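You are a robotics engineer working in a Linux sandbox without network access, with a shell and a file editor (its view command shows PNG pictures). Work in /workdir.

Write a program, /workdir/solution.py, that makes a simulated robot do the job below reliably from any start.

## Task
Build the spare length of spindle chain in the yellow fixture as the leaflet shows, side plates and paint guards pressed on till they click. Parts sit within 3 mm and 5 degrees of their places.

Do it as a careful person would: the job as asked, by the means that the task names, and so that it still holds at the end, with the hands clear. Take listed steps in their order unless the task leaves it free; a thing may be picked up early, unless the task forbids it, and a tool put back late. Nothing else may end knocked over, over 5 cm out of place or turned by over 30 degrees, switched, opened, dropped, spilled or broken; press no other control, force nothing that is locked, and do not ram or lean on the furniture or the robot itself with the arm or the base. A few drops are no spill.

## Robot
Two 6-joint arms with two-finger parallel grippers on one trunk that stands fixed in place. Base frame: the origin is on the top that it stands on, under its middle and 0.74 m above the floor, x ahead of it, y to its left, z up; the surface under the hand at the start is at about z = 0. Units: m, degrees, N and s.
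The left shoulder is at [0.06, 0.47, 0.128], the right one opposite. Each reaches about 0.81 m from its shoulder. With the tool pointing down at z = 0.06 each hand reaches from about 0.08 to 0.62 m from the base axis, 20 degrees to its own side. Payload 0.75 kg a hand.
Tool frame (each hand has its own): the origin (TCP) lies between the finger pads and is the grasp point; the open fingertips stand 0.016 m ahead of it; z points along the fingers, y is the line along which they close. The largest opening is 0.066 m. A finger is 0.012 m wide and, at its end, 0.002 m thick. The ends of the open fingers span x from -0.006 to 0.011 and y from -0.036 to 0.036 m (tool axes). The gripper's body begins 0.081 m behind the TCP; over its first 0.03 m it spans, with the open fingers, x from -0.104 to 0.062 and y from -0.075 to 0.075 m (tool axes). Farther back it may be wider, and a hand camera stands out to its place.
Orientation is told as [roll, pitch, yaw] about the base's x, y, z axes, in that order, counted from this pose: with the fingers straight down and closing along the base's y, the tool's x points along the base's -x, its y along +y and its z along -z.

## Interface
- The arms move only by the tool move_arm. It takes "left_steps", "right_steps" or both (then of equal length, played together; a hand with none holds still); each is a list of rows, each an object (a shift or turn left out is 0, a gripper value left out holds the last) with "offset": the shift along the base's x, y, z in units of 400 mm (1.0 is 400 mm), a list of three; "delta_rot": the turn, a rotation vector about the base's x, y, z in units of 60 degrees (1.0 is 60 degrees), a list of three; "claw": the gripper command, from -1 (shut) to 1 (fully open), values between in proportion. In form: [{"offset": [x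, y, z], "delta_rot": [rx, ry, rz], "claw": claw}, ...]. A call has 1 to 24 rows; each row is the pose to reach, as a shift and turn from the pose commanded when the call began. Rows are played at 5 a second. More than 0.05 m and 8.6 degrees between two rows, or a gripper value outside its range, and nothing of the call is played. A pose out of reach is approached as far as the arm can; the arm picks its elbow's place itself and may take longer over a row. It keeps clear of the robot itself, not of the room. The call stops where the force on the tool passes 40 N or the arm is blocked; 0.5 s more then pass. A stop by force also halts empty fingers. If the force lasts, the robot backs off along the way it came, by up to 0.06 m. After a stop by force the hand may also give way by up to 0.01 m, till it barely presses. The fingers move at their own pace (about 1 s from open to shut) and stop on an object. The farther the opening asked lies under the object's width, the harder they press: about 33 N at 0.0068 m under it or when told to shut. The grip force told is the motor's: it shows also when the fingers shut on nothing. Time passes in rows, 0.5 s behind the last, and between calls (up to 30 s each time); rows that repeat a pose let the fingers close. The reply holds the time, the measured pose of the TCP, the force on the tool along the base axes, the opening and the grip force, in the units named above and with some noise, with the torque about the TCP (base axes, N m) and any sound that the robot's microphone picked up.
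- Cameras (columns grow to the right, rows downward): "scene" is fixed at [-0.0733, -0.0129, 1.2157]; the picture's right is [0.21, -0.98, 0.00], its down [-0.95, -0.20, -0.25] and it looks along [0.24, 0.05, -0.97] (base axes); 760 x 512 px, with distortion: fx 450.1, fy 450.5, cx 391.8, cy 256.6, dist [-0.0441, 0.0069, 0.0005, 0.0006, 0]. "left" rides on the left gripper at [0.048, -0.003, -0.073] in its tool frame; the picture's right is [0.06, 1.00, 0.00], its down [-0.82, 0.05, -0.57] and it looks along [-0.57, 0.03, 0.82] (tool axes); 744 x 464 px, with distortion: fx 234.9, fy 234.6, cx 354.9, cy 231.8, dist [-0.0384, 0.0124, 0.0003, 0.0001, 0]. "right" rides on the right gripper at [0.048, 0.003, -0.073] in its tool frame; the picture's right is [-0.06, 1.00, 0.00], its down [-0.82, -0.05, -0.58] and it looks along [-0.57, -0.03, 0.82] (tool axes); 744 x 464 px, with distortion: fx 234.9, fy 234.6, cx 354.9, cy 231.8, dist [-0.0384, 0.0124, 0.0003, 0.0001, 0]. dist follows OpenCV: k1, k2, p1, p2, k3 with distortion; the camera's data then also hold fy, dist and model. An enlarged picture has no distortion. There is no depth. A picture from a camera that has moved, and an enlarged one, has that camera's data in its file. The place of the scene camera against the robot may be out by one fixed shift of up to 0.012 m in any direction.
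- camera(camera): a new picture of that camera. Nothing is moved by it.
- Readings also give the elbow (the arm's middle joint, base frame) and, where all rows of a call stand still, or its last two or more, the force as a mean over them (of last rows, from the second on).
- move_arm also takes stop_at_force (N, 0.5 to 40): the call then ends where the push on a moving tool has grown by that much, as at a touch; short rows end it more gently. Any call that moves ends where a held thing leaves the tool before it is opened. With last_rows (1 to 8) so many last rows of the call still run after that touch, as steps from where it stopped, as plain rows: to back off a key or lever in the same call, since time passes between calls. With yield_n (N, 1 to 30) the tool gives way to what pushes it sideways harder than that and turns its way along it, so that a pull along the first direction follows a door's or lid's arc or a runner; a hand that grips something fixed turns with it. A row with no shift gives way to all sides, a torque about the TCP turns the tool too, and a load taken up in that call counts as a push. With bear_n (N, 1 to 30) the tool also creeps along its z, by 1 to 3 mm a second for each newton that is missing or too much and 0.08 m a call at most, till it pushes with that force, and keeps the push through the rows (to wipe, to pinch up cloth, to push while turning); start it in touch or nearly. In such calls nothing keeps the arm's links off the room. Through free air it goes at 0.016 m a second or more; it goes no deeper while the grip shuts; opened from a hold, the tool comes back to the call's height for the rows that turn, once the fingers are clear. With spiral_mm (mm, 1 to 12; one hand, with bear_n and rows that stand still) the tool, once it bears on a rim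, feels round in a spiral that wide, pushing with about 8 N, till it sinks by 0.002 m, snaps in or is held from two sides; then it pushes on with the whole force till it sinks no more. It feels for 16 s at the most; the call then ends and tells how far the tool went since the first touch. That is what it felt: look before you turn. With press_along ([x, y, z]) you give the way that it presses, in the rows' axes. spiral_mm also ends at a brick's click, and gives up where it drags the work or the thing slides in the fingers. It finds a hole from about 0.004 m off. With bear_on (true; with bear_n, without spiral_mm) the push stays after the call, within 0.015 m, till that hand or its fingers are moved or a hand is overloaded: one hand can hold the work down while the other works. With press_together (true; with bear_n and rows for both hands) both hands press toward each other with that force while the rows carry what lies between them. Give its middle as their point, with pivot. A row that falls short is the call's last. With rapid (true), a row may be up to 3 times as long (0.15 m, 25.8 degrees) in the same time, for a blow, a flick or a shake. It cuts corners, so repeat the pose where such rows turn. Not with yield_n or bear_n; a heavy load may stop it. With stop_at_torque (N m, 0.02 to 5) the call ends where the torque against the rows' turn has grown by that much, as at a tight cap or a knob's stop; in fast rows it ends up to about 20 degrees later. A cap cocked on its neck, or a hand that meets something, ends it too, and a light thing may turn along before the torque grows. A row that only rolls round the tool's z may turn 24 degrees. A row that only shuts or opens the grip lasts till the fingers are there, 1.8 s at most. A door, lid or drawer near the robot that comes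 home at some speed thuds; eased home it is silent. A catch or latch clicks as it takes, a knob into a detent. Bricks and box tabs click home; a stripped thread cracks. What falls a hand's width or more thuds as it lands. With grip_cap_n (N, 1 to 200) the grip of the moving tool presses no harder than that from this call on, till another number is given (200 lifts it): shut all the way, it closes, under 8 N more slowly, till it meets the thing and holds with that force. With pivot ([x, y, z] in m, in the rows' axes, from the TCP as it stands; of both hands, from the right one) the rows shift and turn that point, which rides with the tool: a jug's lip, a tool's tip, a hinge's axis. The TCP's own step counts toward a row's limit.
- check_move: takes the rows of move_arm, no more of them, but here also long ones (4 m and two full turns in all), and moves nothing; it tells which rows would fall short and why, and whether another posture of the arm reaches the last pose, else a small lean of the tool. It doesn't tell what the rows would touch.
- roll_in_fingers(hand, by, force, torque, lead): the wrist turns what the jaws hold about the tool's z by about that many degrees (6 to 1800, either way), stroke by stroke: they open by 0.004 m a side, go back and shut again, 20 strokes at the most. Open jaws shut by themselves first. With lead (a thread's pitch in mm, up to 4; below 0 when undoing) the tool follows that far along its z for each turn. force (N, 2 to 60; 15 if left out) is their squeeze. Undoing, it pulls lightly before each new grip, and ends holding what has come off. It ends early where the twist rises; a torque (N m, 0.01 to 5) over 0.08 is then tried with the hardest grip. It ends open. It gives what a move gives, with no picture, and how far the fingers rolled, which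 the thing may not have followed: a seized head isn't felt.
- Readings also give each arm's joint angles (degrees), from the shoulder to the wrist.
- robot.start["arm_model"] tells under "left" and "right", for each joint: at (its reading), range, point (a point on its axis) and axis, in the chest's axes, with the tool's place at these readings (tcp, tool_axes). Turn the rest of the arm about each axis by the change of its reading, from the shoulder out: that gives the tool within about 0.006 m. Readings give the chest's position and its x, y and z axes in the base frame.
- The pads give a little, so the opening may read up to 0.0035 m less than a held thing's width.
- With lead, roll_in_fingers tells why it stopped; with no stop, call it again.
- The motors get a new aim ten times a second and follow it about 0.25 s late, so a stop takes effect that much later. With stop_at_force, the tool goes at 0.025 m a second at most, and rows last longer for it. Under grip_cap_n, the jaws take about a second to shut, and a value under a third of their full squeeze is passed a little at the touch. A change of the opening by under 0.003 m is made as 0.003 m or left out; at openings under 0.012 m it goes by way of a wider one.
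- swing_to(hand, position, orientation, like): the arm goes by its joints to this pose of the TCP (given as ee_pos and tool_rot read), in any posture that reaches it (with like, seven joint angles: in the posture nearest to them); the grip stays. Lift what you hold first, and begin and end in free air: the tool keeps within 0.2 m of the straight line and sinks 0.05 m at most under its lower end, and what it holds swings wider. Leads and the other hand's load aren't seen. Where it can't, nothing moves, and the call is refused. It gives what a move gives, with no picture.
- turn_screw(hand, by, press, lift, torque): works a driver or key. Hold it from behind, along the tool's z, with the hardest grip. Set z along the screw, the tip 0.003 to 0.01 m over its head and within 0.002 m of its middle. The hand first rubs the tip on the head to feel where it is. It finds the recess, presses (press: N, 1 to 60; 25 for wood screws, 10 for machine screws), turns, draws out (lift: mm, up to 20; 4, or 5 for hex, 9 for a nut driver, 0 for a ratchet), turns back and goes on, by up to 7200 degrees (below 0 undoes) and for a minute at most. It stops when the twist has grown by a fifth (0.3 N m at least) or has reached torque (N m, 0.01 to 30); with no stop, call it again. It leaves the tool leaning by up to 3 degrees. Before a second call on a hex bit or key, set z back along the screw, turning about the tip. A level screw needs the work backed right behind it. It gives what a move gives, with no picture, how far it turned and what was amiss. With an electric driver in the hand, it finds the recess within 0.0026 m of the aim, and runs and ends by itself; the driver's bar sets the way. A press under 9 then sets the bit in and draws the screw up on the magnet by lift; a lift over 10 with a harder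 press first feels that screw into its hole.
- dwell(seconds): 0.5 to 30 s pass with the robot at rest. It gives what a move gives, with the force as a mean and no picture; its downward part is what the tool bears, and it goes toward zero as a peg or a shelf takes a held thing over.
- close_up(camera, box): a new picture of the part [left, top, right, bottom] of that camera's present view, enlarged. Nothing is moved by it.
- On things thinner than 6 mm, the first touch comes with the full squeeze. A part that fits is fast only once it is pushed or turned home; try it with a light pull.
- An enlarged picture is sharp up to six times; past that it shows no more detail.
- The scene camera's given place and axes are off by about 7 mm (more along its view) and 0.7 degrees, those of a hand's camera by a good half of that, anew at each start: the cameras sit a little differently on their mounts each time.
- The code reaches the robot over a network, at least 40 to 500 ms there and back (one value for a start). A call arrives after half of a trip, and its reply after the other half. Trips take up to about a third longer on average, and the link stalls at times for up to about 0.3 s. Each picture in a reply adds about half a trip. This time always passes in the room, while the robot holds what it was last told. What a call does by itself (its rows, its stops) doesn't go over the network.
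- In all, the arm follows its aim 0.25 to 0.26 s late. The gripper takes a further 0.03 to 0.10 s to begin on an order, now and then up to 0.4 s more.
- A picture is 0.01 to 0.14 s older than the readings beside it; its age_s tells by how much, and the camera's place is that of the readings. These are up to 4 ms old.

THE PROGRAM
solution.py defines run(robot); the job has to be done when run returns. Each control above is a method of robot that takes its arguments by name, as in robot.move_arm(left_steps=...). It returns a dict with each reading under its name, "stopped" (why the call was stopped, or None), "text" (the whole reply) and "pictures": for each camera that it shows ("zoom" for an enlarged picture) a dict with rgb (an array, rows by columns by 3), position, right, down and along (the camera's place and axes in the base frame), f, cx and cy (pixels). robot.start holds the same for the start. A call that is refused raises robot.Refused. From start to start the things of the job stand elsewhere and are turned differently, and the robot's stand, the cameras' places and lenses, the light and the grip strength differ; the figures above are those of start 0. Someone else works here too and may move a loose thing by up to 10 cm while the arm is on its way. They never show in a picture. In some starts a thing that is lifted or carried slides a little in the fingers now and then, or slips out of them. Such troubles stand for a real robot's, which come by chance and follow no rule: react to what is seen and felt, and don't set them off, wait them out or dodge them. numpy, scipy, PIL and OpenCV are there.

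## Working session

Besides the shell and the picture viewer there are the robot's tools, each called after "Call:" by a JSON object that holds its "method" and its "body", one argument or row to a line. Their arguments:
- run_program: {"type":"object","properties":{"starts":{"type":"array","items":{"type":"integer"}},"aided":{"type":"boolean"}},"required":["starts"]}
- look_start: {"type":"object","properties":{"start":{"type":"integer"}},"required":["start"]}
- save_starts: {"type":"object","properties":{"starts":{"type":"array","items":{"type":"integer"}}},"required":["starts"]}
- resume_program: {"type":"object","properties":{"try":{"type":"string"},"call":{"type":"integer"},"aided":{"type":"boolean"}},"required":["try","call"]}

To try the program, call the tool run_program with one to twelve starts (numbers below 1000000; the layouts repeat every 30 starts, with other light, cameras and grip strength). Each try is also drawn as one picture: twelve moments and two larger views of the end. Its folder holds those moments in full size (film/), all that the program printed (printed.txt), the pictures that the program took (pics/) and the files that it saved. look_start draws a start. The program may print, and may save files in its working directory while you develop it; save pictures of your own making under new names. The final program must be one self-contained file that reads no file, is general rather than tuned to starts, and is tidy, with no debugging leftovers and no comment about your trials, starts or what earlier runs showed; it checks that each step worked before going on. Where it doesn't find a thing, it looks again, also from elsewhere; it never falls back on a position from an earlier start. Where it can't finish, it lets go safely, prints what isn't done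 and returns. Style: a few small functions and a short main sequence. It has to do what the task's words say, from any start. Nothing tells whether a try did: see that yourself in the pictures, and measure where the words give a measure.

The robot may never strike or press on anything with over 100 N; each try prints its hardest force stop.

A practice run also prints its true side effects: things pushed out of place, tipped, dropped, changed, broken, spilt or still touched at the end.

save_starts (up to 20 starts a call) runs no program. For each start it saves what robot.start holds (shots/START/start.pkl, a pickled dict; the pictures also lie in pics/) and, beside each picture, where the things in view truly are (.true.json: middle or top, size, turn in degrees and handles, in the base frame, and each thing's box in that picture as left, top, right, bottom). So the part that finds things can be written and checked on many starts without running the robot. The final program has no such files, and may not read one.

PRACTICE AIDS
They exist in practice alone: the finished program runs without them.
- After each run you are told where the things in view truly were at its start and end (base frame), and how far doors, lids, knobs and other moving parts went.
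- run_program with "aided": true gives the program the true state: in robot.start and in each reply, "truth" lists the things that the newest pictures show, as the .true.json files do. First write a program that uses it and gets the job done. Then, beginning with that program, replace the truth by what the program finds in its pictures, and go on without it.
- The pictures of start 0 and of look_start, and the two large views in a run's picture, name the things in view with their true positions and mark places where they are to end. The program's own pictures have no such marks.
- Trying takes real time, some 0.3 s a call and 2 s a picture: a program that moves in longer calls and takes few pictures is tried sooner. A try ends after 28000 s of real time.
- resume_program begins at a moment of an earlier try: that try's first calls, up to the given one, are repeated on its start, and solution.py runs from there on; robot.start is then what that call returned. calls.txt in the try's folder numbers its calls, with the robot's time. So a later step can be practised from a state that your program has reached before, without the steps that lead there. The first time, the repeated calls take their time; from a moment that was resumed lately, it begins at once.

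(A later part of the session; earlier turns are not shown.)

```bash
cd /workdir && cat src/a_geo.py src/b_kin.py src/b_parts.py
```

```text
"""Builds the spare length of spindle chain in the yellow fixture.

Parts are found by laying models of them on the hand cameras' pictures. The same pictures
show how far each arm's readings are out. Every part is looked at before it is taken,
measured in the fingers before it is set in, and checked when it sits."""
from collections import namedtuple
from copy import copy
from functools import cached_property
from itertools import product

import cv2
import numpy as np
from scipy.ndimage import gaussian_filter1d
from scipy.spatial import ConvexHull
from scipy.spatial.transform import Rotation
from scipy.special import expit

MM, DEG = 0.001, np.pi / 180
X, Y, Z = np.eye(3)
inv, norm = np.linalg.inv, np.linalg.norm


class Trouble(Exception):
    """A step did not work out."""


# ---------------------------------------------------------------- poses and shapes

def pose(place=(0, 0, 0), turn=(0, 0, 0)):
    """4x4 poses from places and rotation vectors, one or many."""
    R = Rotation.from_rotvec(np.reshape(turn, (-1, 3))).as_matrix().reshape(np.shape(turn) + (3,))
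    T = np.zeros(np.broadcast_shapes(R.shape[:-2], np.shape(place)[:-1]) + (4, 4))
    T[..., :3, :3], T[..., :3, 3], T[..., 3, 3] = R, place, 1
    return T


def twist(T):
    """Places and rotation vectors of poses, six numbers each."""
    turn = Rotation.from_matrix(T[..., :3, :3].reshape(-1, 3, 3)).as_rotvec()
    return np.concatenate([T[..., :3, 3], turn.reshape(T.shape[:-2] + (3,))], -1)


def apply(T, points):
    return np.asarray(points) @ T[:3, :3].T + T[:3, 3]


def raised(T, height):
    return pose(np.multiply.outer(height, Z)) @ T


def unit(v):
    return v / (norm(v, axis=-1, keepdims=True) + 1e-12)


def spins(count, whole=360):
    return pose(turn=np.outer(np.arange(count) * whole / count * DEG, Z))


# How a surface differs from its surroundings in log red, green and blue.
DARK, LIGHT, YELLOW, GREY, CHROME = (-.3, -1.8, 1.2), (1.5, -.8, .2), (.6, .4, -1), (0.1, -0.1, 0.1), (0, 0, 0)


class Solid:
    """A convex piece of a thing, given by points in mm; without a tone it only hides what is behind it."""

    def __init__(self, points, tone=None):
        self.points = np.asarray(points, float) * MM
        hull = ConvexHull(self.points)
        self.tone, self.faces = tone, hull.equations
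        self.planes = np.unique(hull.equations.round(7), axis=0)
        face, corner = np.nonzero(hull.neighbors > np.arange(len(hull.simplices))[:, None])
        self.sides = np.c_[face, hull.neighbors[face, corner]]
        self.ends = self.points[np.c_[hull.simplices[face, (corner + 1) % 3], hull.simplices[face, (corner + 2) % 3]]]
        self.middle = self.points.mean(0)
        self.radius = norm(self.points - self.middle, axis=1).max()

    def at(self, T):
        return Solid(apply(T, self.points) / MM, self.tone)

    def edges(self, eye):
        """End points of the edges that form the outline as seen from the eye."""
        return self.ends[(self.faces @ np.r_[eye, 1] > 0)[self.sides].sum(1) == 1]

    def met(self, points, eye, margin=0.0):
        """Where the rays from the eye enter the solid, as shares of the way to the points; infinite if they pass it."""
        share = np.full(len(points), np.inf)
        near = unit(points - eye) @ (self.middle - eye) > np.sqrt(max(0, norm(self.middle - eye) ** 2 - (self.radius + margin) ** 2))
        if near.any():
            rise = (points[near] - eye) @ self.planes[:, :3].T
            t = (margin - self.planes @ np.r_[eye, 1]) / np.where(rise == 0, 1e-12, rise)
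            enter, leave = np.where(rise < 0, t, 0).max(1), np.where(rise >= 0, t, np.inf).min(1)
            share[near] = np.where(enter <= leave, enter, np.inf)
        return share


def rings(profile, at=(0, 0)):
    """Points of a turned piece, from (radius, height) pairs."""
    return [(at[0] + r * np.cos(a), at[1] + r * np.sin(a), z) for r, z in profile for a in np.arange(24) * 15 * DEG]


def lathe(profile, tone, at=(0, 0)):
    return Solid(rings(profile, at), tone)


def disc(radius, height, tone, at=(0, 0)):
    return lathe([(radius, height + 0.04), (radius, height + 0.08)], tone, at)


def block(xs, ys, zs, tone, round_by=0.0):
    corners = np.array([(x, y, z) for x in xs for y in ys for z in zs], float)
    out = np.sign(corners - corners.mean(0))
    ways = unit(np.array([(i, j, k) for i in (0, 1) for j in (0, 1) for k in (0, 1)][1:], float))
    return Solid(np.concatenate([corners + round_by * out * (way - 1) for way in ways]), tone)


def link_plate(low, high, tone):
    def half(s):
        return rings([(8, low), (8, high)], (s * 17.5, 0)) + [(s * 5, y, z) for y in (-5.5, 5.5) for z in (low, high)]
    return [Solid(half(-1), tone), Solid(half(1), tone), block((-5, 5), (-5.5, 5.5), (low, high), tone)]
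from a_geo import *
# ---------------------------------------------------------------- the arm's build

UPPER, FORE, HAND, CRANK = 0.3059, 0.3, 0.2, 11.31 * DEG
OFFSETS = [(0, 0, 0), (0, 0, 0), (0.06, 0, 0.3), (0.2, 0, 0), (0.1, 0, 0), (0, 0, 0)]
AXES = np.array([Z, Y, Y, X, Y, X])
FLANGE = pose(HAND * X, 90 * DEG * Y)
DOWN = pose(turn=180 * DEG * Y)
MASSES = [(1, (0.02, 0, 0.2), 0.8), (2, (0.1, 0, 0), 0.32), (3, (0.05, 0, 0), 0.41), (4, (0.045, 0, 0.01), 0.12), (5, (0.11, 0, 0.015), 0.6)]
# How far each joint sags per newton metre, and how far friction holds it back, unloaded and per newton metre.
SAG = np.array([0, 0.175, 0.16, 0.55, 0.17, 0]) * DEG
FRICTION, GEARING = np.array([(0.26, 0.3, 0.44, 0.11, 0.15, 0.32), (0, 0.06, 0, 0, 0, 0)]) * DEG
# The torque with which each joint pulls toward its aim, per radian.
STIFFNESS = np.array([43, 265, 227, 10.4, 37.1, 10.4])


def chain(shoulder, q):
    """Poses of the six links and of the tool, for one set of joint angles or many."""
    links = [pose(shoulder)]
    for j in range(6):
        links.append(links[-1] @ pose(OFFSETS[j], q[..., j, None] * AXES[j]))
    return links[1:] + [links[-1] @ FLANGE]


def joints_for(shoulder, T):
    """Joint angles for tool poses, with the elbow up and the wrist bent down; a straight arm where out of reach."""
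    x, y, h = np.moveaxis(T[..., :3, 3] - HAND * T[..., :3, 2] - shoulder, -1, 0)
    waist, far = np.arctan2(y, x), np.sqrt(x * x + y * y + h * h).clip(0.05, UPPER + FORE - 1e-6)
    lift = np.arctan2(np.hypot(x, y), h) - np.arccos((UPPER ** 2 + far ** 2 - FORE ** 2) / (2 * UPPER * far)) - CRANK
    bend = np.pi / 2 + CRANK - np.arccos((UPPER ** 2 + FORE ** 2 - far ** 2) / (2 * UPPER * FORE))
    W = pose(turn=-(lift + bend)[..., None] * Y) @ pose(turn=-waist[..., None] * Z) @ T @ inv(FLANGE)
    return np.stack([waist, lift, bend, np.arctan2(W[..., 1, 0], -W[..., 2, 0]), np.arccos(W[..., 0, 0].clip(-1, 1)),
                     np.arctan2(W[..., 0, 1], W[..., 0, 2])], -1)


def loads(q):
    """The torque of the arm's own weight on each joint."""
    links, torque = chain(np.zeros(3), q), np.zeros(q.shape)
    for k, middle, mass in MASSES:
        for j in range(1, k + 1):
            lever = (links[k] @ [*middle, 1] - links[j][..., 3])[..., :3]
            torque[..., j] += (np.cross(lever, -9.81 * mass * Z) * (links[j][..., :3, :3] @ AXES[j])).sum(-1)
    return torque


def bend(q, push):
    """How far past q the joints must aim for the fingertips to push down with this force."""
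    links = chain(np.zeros(3), q)
    tips = links[-1] @ [0, 0, 16 * MM, 1]
    torque = [(np.cross((tips - link[..., 3])[..., :3], -Z) * (link[..., :3, :3] @ axis)).sum(-1) for link, axis in zip(links, AXES)]
    return np.stack(torque, -1) * np.reshape(push, (-1, 1)) / STIFFNESS
from b_kin import *
# ---------------------------------------------------------------- the things of the job


def finger_solids(gap):
    """The fingers as the hand's camera sees them, in the tool's frame."""
    tip = [(x, y, 16) for x in (-3, 7) for y in (0, 1.6)]
    waist = [(-13.7, 2.9, -15), (12.8, 2.9, -15), (-13.7, 12, -15), (12.8, 16, -15)]
    root = [(-25, 4, -70), (-25, 24, -70), (18, 4, -70), (28, 5, -48), (28, 23, -48), (20, 24, -70)]
    return [Solid([(x, s * (gap / 2 / MM + y), z) for x, y, z in points], tone)
            for points, tone in ((tip + waist, DARK), (waist + root, None)) for s in (-1, 1)]


class Hold:
    """A way to hold a part.

    The fingers close on the contact point, which lies depth behind their tips, along the part's y turned
    by closing. tilt turns the tool about that line; a positive one brings the camera down."""

    def __init__(self, contact, closing, width, depth, tilt, cost):
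        self.contact, self.width, self.cost = np.multiply(contact, MM), width * MM, cost
        self.opening = self.width + 9 * MM
        self.tool = pose(self.contact, np.multiply(closing, DEG)) @ pose(turn=-tilt * DEG * Y) @ DOWN @ pose((-2 * MM, 0, (depth - 16) * MM))


def grips(contact, closing, width, depth, tilts, cost=0.0):
    """Holds with these tilts, of which the first is liked best."""
    return [Hold(contact, closing, width, depth, tilt, cost + ((tilt - tilts[0]) / 30) ** 2) for tilt in tilts]


def presses(contact, closings, tilts):
    """Poses in which the lowest edge of the shut fingertips meets the contact point."""
    return np.array([Hold(contact, closing * Z, 0, 0, tilt, 0).tool @ pose(-4 * MM * np.sign(tilt) * X) for closing in closings for tilt in tilts])


class Kind:
    """A sort of thing.

    boxes stand for it in collision checks: middle, half sizes and rounding in mm. rests are the poses in
    which it can lie on the table, and turns the moves that leave it looking the same. holds serve to set
    it in, spare holds only to move it, and presses are poses of the shut fingers that click it home.
    rise is how far above a hold the fingers are clear of it."""

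    def __init__(self, name, tone, solids, boxes, rests=(np.eye(4),), turns=spins(2), holds=(), spare=(), presses=None):
        self.name, self.tone, self.solids, self.boxes = name, tone, solids, np.array(boxes) * MM
        self.rests, self.turns, self.holds, self.spare, self.presses = rests, turns, list(holds), list(spare), presses
        self.shades = {DARK: (1, 0, 0), YELLOW: (0, 0, 1)}.get(tone, (0, 1, name in ('tray', 'leaflet')))
        self.points = np.concatenate([solid.points for solid in solids])
        self.middle = (self.points.min(0) + self.points.max(0)) / 2
        self.rise = 0.07 if self.points[:, 2].max() > 0.1 else 0.045


def lying(height, lean=0.0):
    """The rest of a part on its side, its foot's middle at the height and its top lower by the lean."""
    return pose(height * MM * Z, (90 + lean) * DEG * X)


def pin(u, top):
    return lathe([(3.5, 3.1), (3.5, top - 2.5), (2.25, top)], CHROME, (u, 0))


ENDS = (-17.5, 17.5)
PLATE_BOX = (0, 0, 1.5, 24, 6.5, 0, 1.5)
TILTS = (0, 10, -10, 20, -20, 30, -30, 40, -40, 50, -50, 60, -60)
SPINDLE_TILTS = (20, 10, 0, 30, 40, 50, 60, -20, -40)

PIN_LINK = Kind(
    'pin link', DARK, link_plate(0, 3, DARK) + [pin(u, 46) for u in ENDS],
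    [PLATE_BOX] + [(u, 0, 23, 0, 0, 19.5, 3.5) for u in ENDS], (np.eye(4), lying(8, 6)),
    holds=grips((0, 0, 16), 90 * Z, 42, 5, TILTS),
    spare=[hold for a in (0, 45, -45) for hold in grips((17.5, 0, 30), a * Z, 7, 6, TILTS, 1)])
ROLLER_LINK = Kind(
    'roller link', DARK, link_plate(0, 3, DARK) + link_plate(15, 18, DARK)
    + [lathe([(7.9, 3), (7.9, 15)], DARK, (u, 0)) for u in ENDS] + [disc(4.7, 18, CHROME, (u, 0)) for u in ENDS],
    [(0, 0, 9, 22, 4.5, 5.5, 3.5)], (np.eye(4), lying(8)),
    holds=grips((0, 0, 16.5), 0 * Z, 11, 8, TILTS[:5]) + grips((0, 0, 12), 90 * Z, 51, 6, TILTS, 0.3),
    spare=[hold for a in (0, 22, -22) for hold in grips((17.5, 0, 12), a * Z, 16, 6, TILTS, 1)])
SIDE_PLATE = Kind(
    'side plate', YELLOW, link_plate(0, 3, YELLOW) + [disc(3.8, 3, GREY, (u, 0)) for u in ENDS], [PLATE_BOX],
    holds=grips((0, 0, 1.5), 0 * Z, 11, 7, TILTS[:9]) + grips((0, 0, 1.5), 90 * Z, 51, 4, TILTS[:9], 1.5)
    + grips((0, 0, 1.5), 0 * Z, 11, 0.7, TILTS[:1], 2) + grips((0, 0, 1.5), 90 * Z, 51, 0.7, TILTS[:1], 2.5),
    presses=presses((0, 0, 3), range(0, 180, 15), TILTS[:5]))
BLACK_SPINDLE = Kind(
    'black spindle', DARK, [lathe(profile, DARK) for profile in ([(7, 0), (7, 22)], [(5.5, 22), (5.5, 117)], [(4, 117), (4, 131.3), (3, 133)])],
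    [(0, 0, 11, 0, 0, 5, 7), (0, 0, 66, 0, 0, 62, 5.5)], (lying(7, 0.9), np.eye(4)), spins(24),
    holds=grips((0, 0, 92), 0 * Z, 11, 8, SPINDLE_TILTS) + grips((0, 0, 107), 0 * Z, 11, 8, SPINDLE_TILTS, 0.7),
    spare=grips((0, 0, 60), 0 * Z, 11, 4, (90, 70, -90, -70), 1))
SILVER_SPINDLE = Kind(
    'silver spindle', CHROME,
    [lathe([(r, a), (r, b)], CHROME) for r, a, b in ((7, 0, 22), (5.5, 22, 33), (9.5, 33, 53), (5.5, 53, 125), (3.5, 125, 157))],
    [(0, 0, 11, 0, 0, 5, 7), (0, 0, 43, 0, 0, 3, 9.7), (0, 0, 78, 0, 0, 75, 5.5)], (lying(12.3, 3.1), np.eye(4)), spins(24),
    holds=grips((0, 0, 100), 0 * Z, 11, 8, SPINDLE_TILTS) + grips((0, 0, 115), 0 * Z, 11, 8, SPINDLE_TILTS, 0.7),
    spare=grips((0, 0, 66), 0 * Z, 11, 6, (90, 70, -90, -70), 1))
GUARD = Kind(
    'paint guard', LIGHT, [lathe([(9.3, 0), (10, 0.7), (10, 22), (7, 25)], LIGHT), lathe([(7, 25), (6, 41), (5, 42)], LIGHT)],
    [(0, 0, 11, 0, 0, 3, 10.3), (0, 0, 32, 0, 0, 4, 7)], (lying(10), np.eye(4)), spins(24),
    holds=grips((0, 0, 14), 0 * Z, 20, 7, (50, 45, 55, 40, 60, 30, 70)) + grips((0, 0, 14), 0 * Z, 20, 7, (-45, -40, -50, -35), 1),
    spare=[hold for z, width, cost in ((13, 20, 0), (4, 20, 0.6), (33, 13, 0.9)) for side in (90, -90)
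           for hold in grips((0, 0, z), 0 * Z, width, 5, np.add(TILTS, side), cost)]
    + [Hold((x, 0, 21), side * X, 42, 3, 0, 1 + abs(x) / 4) for x in (0, 4, -4) for side in (90, -90)],
    presses=presses((0, 0, 42), [0], TILTS[:7]))
SPINDLES = (BLACK_SPINDLE, SILVER_SPINDLE)

# A step of the leaflet, in mm: the places along the fixture, the height of the part's foot there, how far
# it slides down, how closely it must be aimed, and how high it may stay when let go.
Step = namedtuple('Step', 'kind places height entry aim proud')
BLACK_PLACES = (-17.5, 17.5, -87.5, 87.5)
LEAFLET_STEPS = [Step(PIN_LINK, (0, -70, 70), 12, 6, 0.45, 2.3), Step(ROLLER_LINK, (-35, 35, -105, 105), 15, 43, 0.7, 4),
                    Step(SIDE_PLATE, (0, -70, 70), 33, 25, 0.7, 5), Step(SILVER_SPINDLE, (-52.5, 52.5), 36, 22, 0.8, 5),
                    Step(BLACK_SPINDLE, BLACK_PLACES, 36, 22, 0.8, 5), Step(GUARD, BLACK_PLACES, 154, 15, 1.0, 6)]
NEEDED = {step.kind: len(step.places) for step in LEAFLET_STEPS}

FIXTURE = Kind(
    'fixture', YELLOW, [block((-149.3, 149.3), (-29.9, 29.9), (0, 12), YELLOW, 2)]
    + [block((-132.5, 132.5), (s * 8.4, s * 12.9), (10, 18), YELLOW, 1.2) for s in (-1, 1)]
    + [block((s * a, s * b), (-8.25, 8.25), (14.95, 15), GREY) for s in (-1, 1) for a, b in ((25.8, 44.2), (95.8, 132.5))]
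    + [disc(4.55, 14, GREY, (u, v)) for u in (-139.4, 139.4) for v in (-20.9, 20.9)] + [pin(u, 36.2) for u in (-122.5, 122.5)],
    [(0, 0, 6, 148, 28.5, 4.5, 1.5), (0, 0, 15, 131, 12, 1.5, 1.5)] + [(u, 0, 25, 0, 0, 8, 3.5) for u in (-122.5, 122.5)])
RACK_PEGS, TRAY_ROWS = np.arange(-125, 126, 50), (-46, 0, 46)
RACK = Kind('rack', LIGHT, [block((-149, 149), (-24.6, 24.6), (0, 10), LIGHT, 1.5)],
            [(0, 0, 5, 148, 24, 4, 1)] + [(u, 0, 20, 0, 0, 10, 3.5) for u in RACK_PEGS])
TRAY = Kind('tray', LIGHT, [block((-34, 34), (-62, 62), (0, 10), LIGHT, 1.5)]
            + [lathe([(6, 10), (6, 20)], None, (u, v)) for u in ENDS for v in TRAY_ROWS],
            [(0, 0, 5, 33, 61, 4, 1)] + [(u, v, 15, 0, 0, 4, 6) for u in ENDS for v in TRAY_ROWS])
LEAFLET = Kind('leaflet', LIGHT, [Solid([(x + d, y, z) for x, z in ((0, 3), (149, 260)) for y in (-210, 210) for d in (0, 2)], LIGHT)],
               [(50 + 0.577 * z, 0, z / 2 + 8, 50, 212, z / 2 + 8, 1) for z in range(0, 250, 20)], turns=spins(1))
STANDS = (RACK, TRAY, LEAFLET)
```

```bash
cd /workdir && cat src/c_see.py src/d_hand.py
```

```text
from b_parts import *
# ---------------------------------------------------------------- seeing

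CELL = 2 * MM
TABLE = np.stack(np.meshgrid(np.arange(-0.06, 0.72, CELL), np.arange(-0.38, 0.6, CELL), [0.0], indexing='ij'), -1)[:, :, 0]


class View:
    """A picture from a hand's camera."""

    def __init__(self, picture, hand, close=False):
        self.hand, self.fingers, self.close = hand, finger_solids(hand.gap), close
        self.joints = joints_for(hand.shoulder, camera_pose(picture) @ inv(hand.told_mount))
        self.f = np.array([picture['f'], picture.get('fy', picture['f'])])
        self.centre = np.array([picture['cx'], picture['cy']])
        self.dist = np.asarray(picture.get('dist', np.zeros(5)), float)
        self.size = np.array(picture['rgb'].shape[1::-1])
        self.log = np.log(cv2.GaussianBlur(picture['rgb'].astype(np.float32), (0, 0), 0.7) + 12)

    def camera(self):
        return self.hand.camera(self.joints)

    def tone(self, solid):
        """A solid's tone; close to the hand, which shades them, light things may look like anything."""
        return CHROME if solid.tone is None or self.close and solid.tone is LIGHT else solid.tone

    def project(self, points):
        """Pixels of points given in the camera's frame."""
        xy = points[..., :2] / np.maximum(points[..., 2:], 1e-3)
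        r2 = np.minimum((xy ** 2).sum(-1, keepdims=True), 4)
        k1, k2, p1, p2, _ = self.dist
        skew = 2 * xy * (xy @ [p2, p1])[..., None] + r2 * [p2, p1]
        return (xy * (1 + k1 * r2 + k2 * r2 ** 2) + skew) * self.f + self.centre

    def shows(self, points):
        """Which points of the camera's frame lie in the picture and clear of the fingers."""
        pixels, mount = self.project(points), self.hand.mount()
        seen = ((pixels >= 2) & (pixels < self.size - 3)).all(-1) & (points[:, 2] > 0.02)
        for solid in self.fingers:
            seen[seen] = solid.met(apply(mount, points[seen]), mount[:3, 3], 0.7 * MM) > 1
        return seen

    @cached_property
    def likeness(self):
        """Maps of how dark, white and yellow the picture is against the table's colour."""
        spots = apply(inv(self.camera()), TABLE[::5, ::5].reshape(-1, 3))
        d = self.log - np.median(sample(self.log, self.project(spots[self.shows(spots)])[None])[0], axis=0)
        yellow = expit((d @ np.float32(YELLOW) - 0.5) / 0.1)
        dark = expit(np.maximum((d[..., 2] - d[..., 1] - 0.1) / 0.015, (-d.mean(2) - 0.8) / 0.1)) * (1 - yellow)
        white = expit((d[..., 0] - d[..., 1] - 0.05) / 0.012) * (1 - dark - yellow)
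        return np.dstack([dark, white, yellow])


def sample(image, pixels):
    return cv2.remap(image, pixels.astype(np.float32), None, cv2.INTER_LINEAR, borderMode=cv2.BORDER_REPLICATE)


def camera_pose(picture):
    axes = np.c_[picture['right'], picture['down'], picture['along']]
    return pose(picture['position'], Rotation.from_matrix(axes).as_rotvec())


def outline(view, solids, T, cover=(), spacing=6):
    """Visible edge points of solids at T in the camera's frame: points, pixels, normals and tones.

    Edges between like colours are left out. cover lists what else may hide the solids, as pairs of
    solids and their pose in the camera's frame."""
    eye, found = inv(T)[:3, 3], []
    for solid in solids:
        if solid.tone is not None:
            ends = solid.edges(eye)
            lengths = norm(np.diff(view.project(apply(T, ends)), axis=1)[:, 0], axis=1).clip(1e-6, 1500)
            total = np.r_[0, np.cumsum(lengths)]
            s = np.arange(spacing / 2, total[-1], spacing)
            k = np.searchsorted(total, s) - 1
            way = ends[k, 1] - ends[k, 0]
            points = ends[k, 0] + way * ((s - total[k]) / lengths[k])[:, None]
            out = np.cross(way, points - eye)
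            out *= np.sign(((points - solid.middle) * out).sum(1))[:, None]
            found.append(np.c_[points, unit(way), unit(out), np.tile(view.tone(solid), (len(k), 1))])
    E = np.concatenate(found)
    E = E[view.shows(apply(T, E[:, :3]))]
    beside, nearest, behind = apply(T, E[:, :3] + 0.1 * MM * E[:, 6:9]), np.full(len(E), np.inf), np.zeros((len(E), 3))
    for others, place in [(solids, T), *cover]:
        points, origin = apply(inv(place), beside), inv(place)[:3, 3]
        for solid in others:
            share = solid.met(points, origin)
            behind[share < nearest], nearest = view.tone(solid), np.minimum(share, nearest)
    seen = (nearest > 0.997) & ((E[:, 9:] != behind).any(1) | (nearest > 1.02) & ~behind.any(1))
    E, behind = E[seen], behind[seen]
    pixels, ahead, beyond = (view.project(apply(T, E[:, :3] + d * 1e-4)) for d in (0, E[:, 3:6], E[:, 6:9]))
    normals = unit(ahead - pixels) @ [[0, 1], [-1, 0]]
    normals *= np.sign((normals * (beyond - pixels)).sum(1))[:, None]
    return E[:, :3], pixels, normals, (E[:, 9:] - behind) * E[:, 9:].any(1)[:, None]


def edge_strength(view, pixels, normals, tones, reach):
    """How much each place along the normals looks like the expected edge, from 0 to 1."""
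    s = np.arange(-reach, reach + 1)
    line = pixels[:, None] + s[:, None] * normals[:, None]
    across = (normals @ [[0, 1], [-1, 0]])[:, None]
    colour = sum(sample(view.log, line + k * across) for k in (-2, 0, 2)) / 3
    step = -2.5 * gaussian_filter1d(colour, 1.0, axis=1, order=1)
    contrast = np.where(tones.any(1)[:, None], (step * tones[:, None]).sum(2), 0.6 * norm(step, axis=2))
    contrast = np.maximum(contrast - 0.01, 0)
    around = np.maximum(cv2.dilate(contrast, np.ones((1, 7), np.uint8)), 1e-6)
    return s, (contrast / around) ** 4 * around / (around + 0.08)


def fit(views, solids, T, spread, reach, cover=(), frame=np.eye(4)):
    """Moves solids from the pose T till their edges lie on those in the pictures.

    spread is the expected error of T along and about the axes of frame, a pose on the solids.
    reach holds the distances within which edges are sought, pass by pass. Returns the pose,
    the share of edge points that were met and the weight of the evidence (6 x 6)."""
    def moved(x):
        return T @ frame @ pose(x[..., :3], x[..., 3:]) @ inv(frame)

    x, prior, eyes = np.zeros(6), np.diag(1 / np.square(spread)), [inv(view.camera()) for view in views]
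    for distance in reach:
        lines = []
        for view, eye in zip(views, eyes):
            points, pixels, normals, tones = outline(view, solids, eye @ moved(x), [(s, eye @ at) for s, at in cover])
            if len(points) > 5:
                nudged = view.project(np.array([apply(eye @ M, points) for M in moved(x + 1e-6 * np.eye(6))]))
                scale = view.f[0] / np.median(apply(eye @ moved(x), points)[:, 2])
                lines.append((((nudged - pixels) * normals).sum(2).T * 1e6,
                              *edge_strength(view, pixels, normals, tones, max(4, int(distance * scale)))))
        if not lines:
            return T, 0.0, 0 * prior
        dx = np.zeros(6)
        for shrink in np.repeat(0.6 * 0.7 ** np.arange(5), 3):
            A, b, met = prior.copy(), -prior @ x, []
            for J, s, strength in lines:
                width = max(1.0, shrink * s[-1])
                w = strength * np.exp(-0.5 * ((s - (J @ dx)[:, None]) / width) ** 2)
                mass = w.sum(1)
                trust = mass / (mass + 0.3) / (6 * width ** 2)
                A += J.T @ (J * trust[:, None])
                b += J.T @ (trust * (w @ s) / (mass + 1e-9))
                met.append(w.max(1))
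            dx = np.linalg.solve(A, b)
        x = x + dx
    return moved(x), np.concatenate(met).mean(), A - prior


def top_view(views, height):
    """The likeness maps of all views laid on a level plane; where none sees it, they are undecided."""
    layers = []
    for view in views:
        camera = view.camera()
        points = apply(inv(camera), TABLE + height * Z)
        seen = norm(points, axis=2) < 1.9 * camera[2, 3]
        seen[seen] = view.shows(points[seen])
        layers.append(np.where(seen[..., None], sample(view.likeness, view.project(points)), np.float32(2)))
    layers = np.sort(layers, axis=0)
    count = (layers < 2).sum(0, keepdims=True)
    middle = sum(np.take_along_axis(layers, k, 0)[0] for k in (np.maximum(count - 1, 0) // 2, count // 2)) / 2
    return np.where(count[0], middle, np.float32(0.3))


def template(kind, T):
    """The footprint of a thing at T as two filters: its inside, and a ring around it."""
    half = int(norm(apply(T, kind.points)[:, :2], axis=1).max() / CELL) + 6
    inside = np.zeros((2 * half + 1,) * 2, np.uint8)
    for solid in kind.solids:
        if solid.tone is kind.tone:
            corners = np.round((apply(T, solid.points)[:, 1::-1] / CELL + half) * 16).astype(np.int32)
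            cv2.fillConvexPoly(inside, cv2.convexHull(corners), 1, shift=4)
    away = cv2.distanceTransform(1 - inside, cv2.DIST_L2, 3)
    ring = (away > 1) & (away < 5)
    if kind is LEAFLET:
        ahead = (np.moveaxis(np.indices(inside.shape), 0, -1) - half) @ T[:2, 0] * CELL
        inside, ring = inside * (ahead < 0.02), ring & (ahead < 0.02)
    return [(mask / mask.sum()).astype(np.float32) for mask in (inside, ring)]


def matches(top, kind, rest, allowed, count):
    """The poses whose footprints match the top view best, within the allowed cells."""
    like = top @ np.float32(kind.shades)
    rest = pose(-(apply(rest, kind.middle) * (1, 1, 0) * (kind is not LEAFLET))) @ rest
    size = norm(kind.points, axis=1).max()
    turns = spins(int(np.clip(size / 1.2 / MM, 24, 120))) @ rest
    around = 1 - (like + top.sum(2)) / 2
    scores = np.array([cv2.filter2D(like, -1, inside) + cv2.filter2D(around, -1, ring) - 1
                       for inside, ring in (template(kind, T) for T in turns)])
    best, found = scores.max(0) * allowed, []
    while len(found) < count and best.max() > 0.25:
        at = np.unravel_index(best.argmax(), best.shape)
        found.append(pose(TABLE[at]) @ turns[scores[:, at[0], at[1]].argmax()])
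        best[norm(TABLE - TABLE[at], axis=2) < 0.028] = 0
    return found


def agreement(views, kind, T, cover=()):
    """How well the pictures show the thing's colour inside its outline and not outside, up to 1."""
    steps = []
    for view in views:
        eye = inv(view.camera())
        _, pixels, normals, tones = outline(view, kind.solids, eye @ T, [(s, eye @ at) for s, at in cover], 3)
        own = tones @ kind.tone > 0.5
        if own.any():
            inner, outer = sample(view.likeness, pixels[own] + np.array([-2, 2])[:, None, None] * normals[own]) @ kind.shades
            steps.append(inner - outer)
    return np.concatenate(steps).mean() if steps else 0.0


def level_frame(kind, T):
    """The frame on a thing at T that has its middle and the base's axes."""
    return inv(T) @ pose(apply(T, kind.middle))
from c_see import *
# ---------------------------------------------------------------- moving an arm

OPEN = 0.066
# Expected errors of an arm: joint zeros, give per newton metre, the camera's place and turn on its mount.
ARM_SPREAD = np.r_[np.array([1.5, 1.5, 1.5, 4, 4, 4]) * DEG, np.array([1e-3, .15, .2, 1, 1, 1e-3]) * DEG, [0.1 * MM] * 3, [0.4 * DEG] * 3]


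class Hand:
    """One arm. Poses and joint angles are true ones unless they are called read or aimed."""

    def __init__(self, robot, side):
        self.robot, self.side = robot, side
        self.shoulder = np.array([0.06, 0.47 if side == 'left' else -0.47, 0.128])
        self.errors, self.shift, self.lag = np.zeros(18), np.zeros(3), np.zeros(6)
        self.held, self.in_hand, self.aim, self.clicked = None, None, None, False
        self.note(robot.start)
        self.told_mount = inv(chain(self.shoulder, self.read)[-1]) @ camera_pose(robot.start['pictures'][side])
        self.wide = View(robot.start['pictures'][side], self)

    def note(self, reply):
        turn = Rotation.from_euler('xyz', reply[self.side + '_tool_rot'], degrees=True).as_rotvec()
        self.read = joints_for(self.shoulder, pose(reply[self.side + '_ee_pos'], turn) @ DOWN)
        self.gap, self.reply = reply[self.side + '_finger_gap'], reply
        self.clicked |= any(sound in str(reply.get('heard')) for sound in ('snap', 'click'))

    def true(self, read, errors=None):
        errors = self.errors if errors is None else errors
        return read + errors[..., :6] + errors[..., 6:12] * loads(read)

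    def mount(self, errors=None):
        """The camera in the tool's frame; its errors turn it about the fingertips, which it is set by."""
        errors = self.errors if errors is None else errors
        tips = pose(16 * MM * Z)
        return tips @ pose(self.shift + errors[..., 12:15], errors[..., 15:]) @ inv(tips) @ self.told_mount

    def camera(self, read, errors=None):
        return chain(self.shoulder, self.true(read, errors))[-1] @ self.mount(errors)

    def tool(self):
        return chain(self.shoulder, self.true(self.read))[-1]

    def joints(self):
        return self.true(self.read)

    def play(self, path, gap=None, **options):
        """Follows rows of joint angles, aiming past sag and friction."""
        reads, ways = path + path - self.true(path), [np.zeros(6)]
        reads += path - self.true(reads)
        for step in np.diff(reads, axis=0, prepend=[self.read]):
            ways.append((ways[-1] + step / (0.05 * DEG)).clip(-1, 1))
        self.follow(reads - SAG * loads(reads) + (FRICTION + GEARING * abs(loads(reads))) * ways[1:] - self.lag, gap, **options)

    def follow(self, aims, gap=None, **options):
        """Sends rows of aimed joint angles. A stop is trouble unless one was asked for."""
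        if self.aim is None:
            self.sync()
        aims = spaced(self.shoulder, np.r_[[self.aim], aims])
        for first in range(0, len(aims), 24):
            base, rows = chain(self.shoulder, self.aim)[-1], chain(self.shoulder, aims[first:first + 24])[-1]
            self.send([{'offset': list((T[:3, 3] - base[:3, 3]) / 0.4), 'delta_rot': list(twist(T @ inv(base))[3:] / (60 * DEG)), **claw(gap)}
                       for T in rows], **options)
            self.aim = aims[first:first + 24][-1]
            if self.reply['stopped']:
                self.aim = None
                if options:
                    return
                raise Trouble(f"the {self.side} arm stopped: {self.reply['stopped']}")

    def send(self, rows, **options):
        self.note(self.robot.move_arm(**{self.side + '_steps': rows}, **options))

    def feel_in(self):
        """Bears down lightly and feels round for the way in."""
        self.send([{}] * 3, bear_n=5, press_along=[0, 0, -1], spiral_mm=2.5)
        self.aim = None

    def force(self):  #DEV
        return np.array(self.reply[self.side + '_ft_force'])  #DEV

    def sync(self):
        """Makes sure of the pose that rows count from, by naming it outright."""
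        aim = self.read - SAG * loads(self.read)
        T = chain(self.shoulder, aim)[-1]
        turn = Rotation.from_matrix((T @ inv(DOWN))[:3, :3]).as_euler('xyz', degrees=True)
        self.note(self.robot.swing_to(hand=self.side, position=list(T[:3, 3]), orientation=list(turn)))
        self.aim = aim

    def line(self, goal, pace=0.02, **options):
        """Moves the tool straight to the goal, by about pace a row at most."""
        start = self.tool()
        step = twist(inv(start) @ goal)
        share = eased(max(norm(step[:3]) / pace, norm(step[3:]) / (5 * DEG)))[:, None]
        self.play(joints_for(self.shoulder, start @ pose(share * step[:3], share * step[3:])), **options)

    def lift(self, height, pace=0.012, **options):
        self.line(raised(self.tool(), height), pace, **options)

    def part(self):
        """The pose of what the fingers hold."""
        return self.tool() @ self.in_hand

    def miss(self, goal, point):
        """How far a point of the tool's frame is from where the goal puts it."""
        return apply(self.tool(), point) - apply(goal, point)

    def settle(self, goal, point=np.zeros(3), within=1 * MM):
        """Comes down on the goal, the same way each time, till a point of the tool's frame is near enough."""
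        q = joints_for(self.shoulder, goal)
        back = joints_for(self.shoulder, raised(goal, 8 * MM)) - q
        back = np.copysign(np.maximum(abs(back), 0.35 * DEG), back)
        for _ in range(5):
            self.play(q + np.outer([1, 1, 1, 0.6, 0.3, 0.1, 0, 0, 0], back))
            note('  settle', miss=self.miss(goal, point) * 1000, q=(self.joints() - q) / DEG * 10)  #DEV
            if norm(self.miss(goal, point) * (1, 1, 0.4)) < within:
                break
            self.lag = self.lag + 0.85 * (self.joints() - q)

    def set_gap(self, gap):
        """Opens or shuts the fingers while the arm stands."""
        self.send([claw(gap)])
        self.aim = None if self.reply['stopped'] else self.aim

    def look(self, points=None):
        """A picture, enlarged about the points if some are given."""
        if points is None:
            return View(self.robot.camera(camera=self.side)['pictures'][self.side], self)
        pixels = self.wide.project(apply(inv(self.camera(self.read)), points))
        low, high = pixels.min(0).clip(0, self.wide.size), pixels.max(0).clip(0, self.wide.size)
        half = self.wide.size * np.clip(((high - low) / self.wide.size).max(), 0.2, 0.8) / 2
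        middle = np.clip((low + high) / 2, half, self.wide.size - half)
        return View(self.robot.close_up(camera=self.side, box=[*(middle - half), *(middle + half)])['pictures']['zoom'], self, True)


def claw(gap):
    return {} if gap is None else {'claw': float(np.clip(2 * gap / OPEN - 1, -1, 1))}


def eased(rows):
    """Shares of a way for a move of so many full rows, with a soft start and a softer end."""
    for n in range(1, 200):
        speeds = np.minimum(1, np.minimum((np.arange(n) + 1) / 2, ((n - np.arange(n)) / 3.5) ** 1.5))
        if speeds.sum() >= rows:
            break
    return np.cumsum(speeds) / speeds.sum()


def strides(shoulder, path):
    """The steps along a path of joint angles, in units of the longest row."""
    T = chain(shoulder, path)[-1]
    steps = twist(inv(T[:-1]) @ T[1:])
    return np.maximum(norm(steps[:, :3], axis=1) / 0.048, norm(steps[:, 3:], axis=1) / (8.3 * DEG))


def spaced(shoulder, path):
    """The path after its first row, with rows put in where a step is too long."""
    return np.concatenate([np.linspace(a, b, int(n) + 2)[1:] for a, b, n in zip(path, path[1:], strides(shoulder, path))])
```

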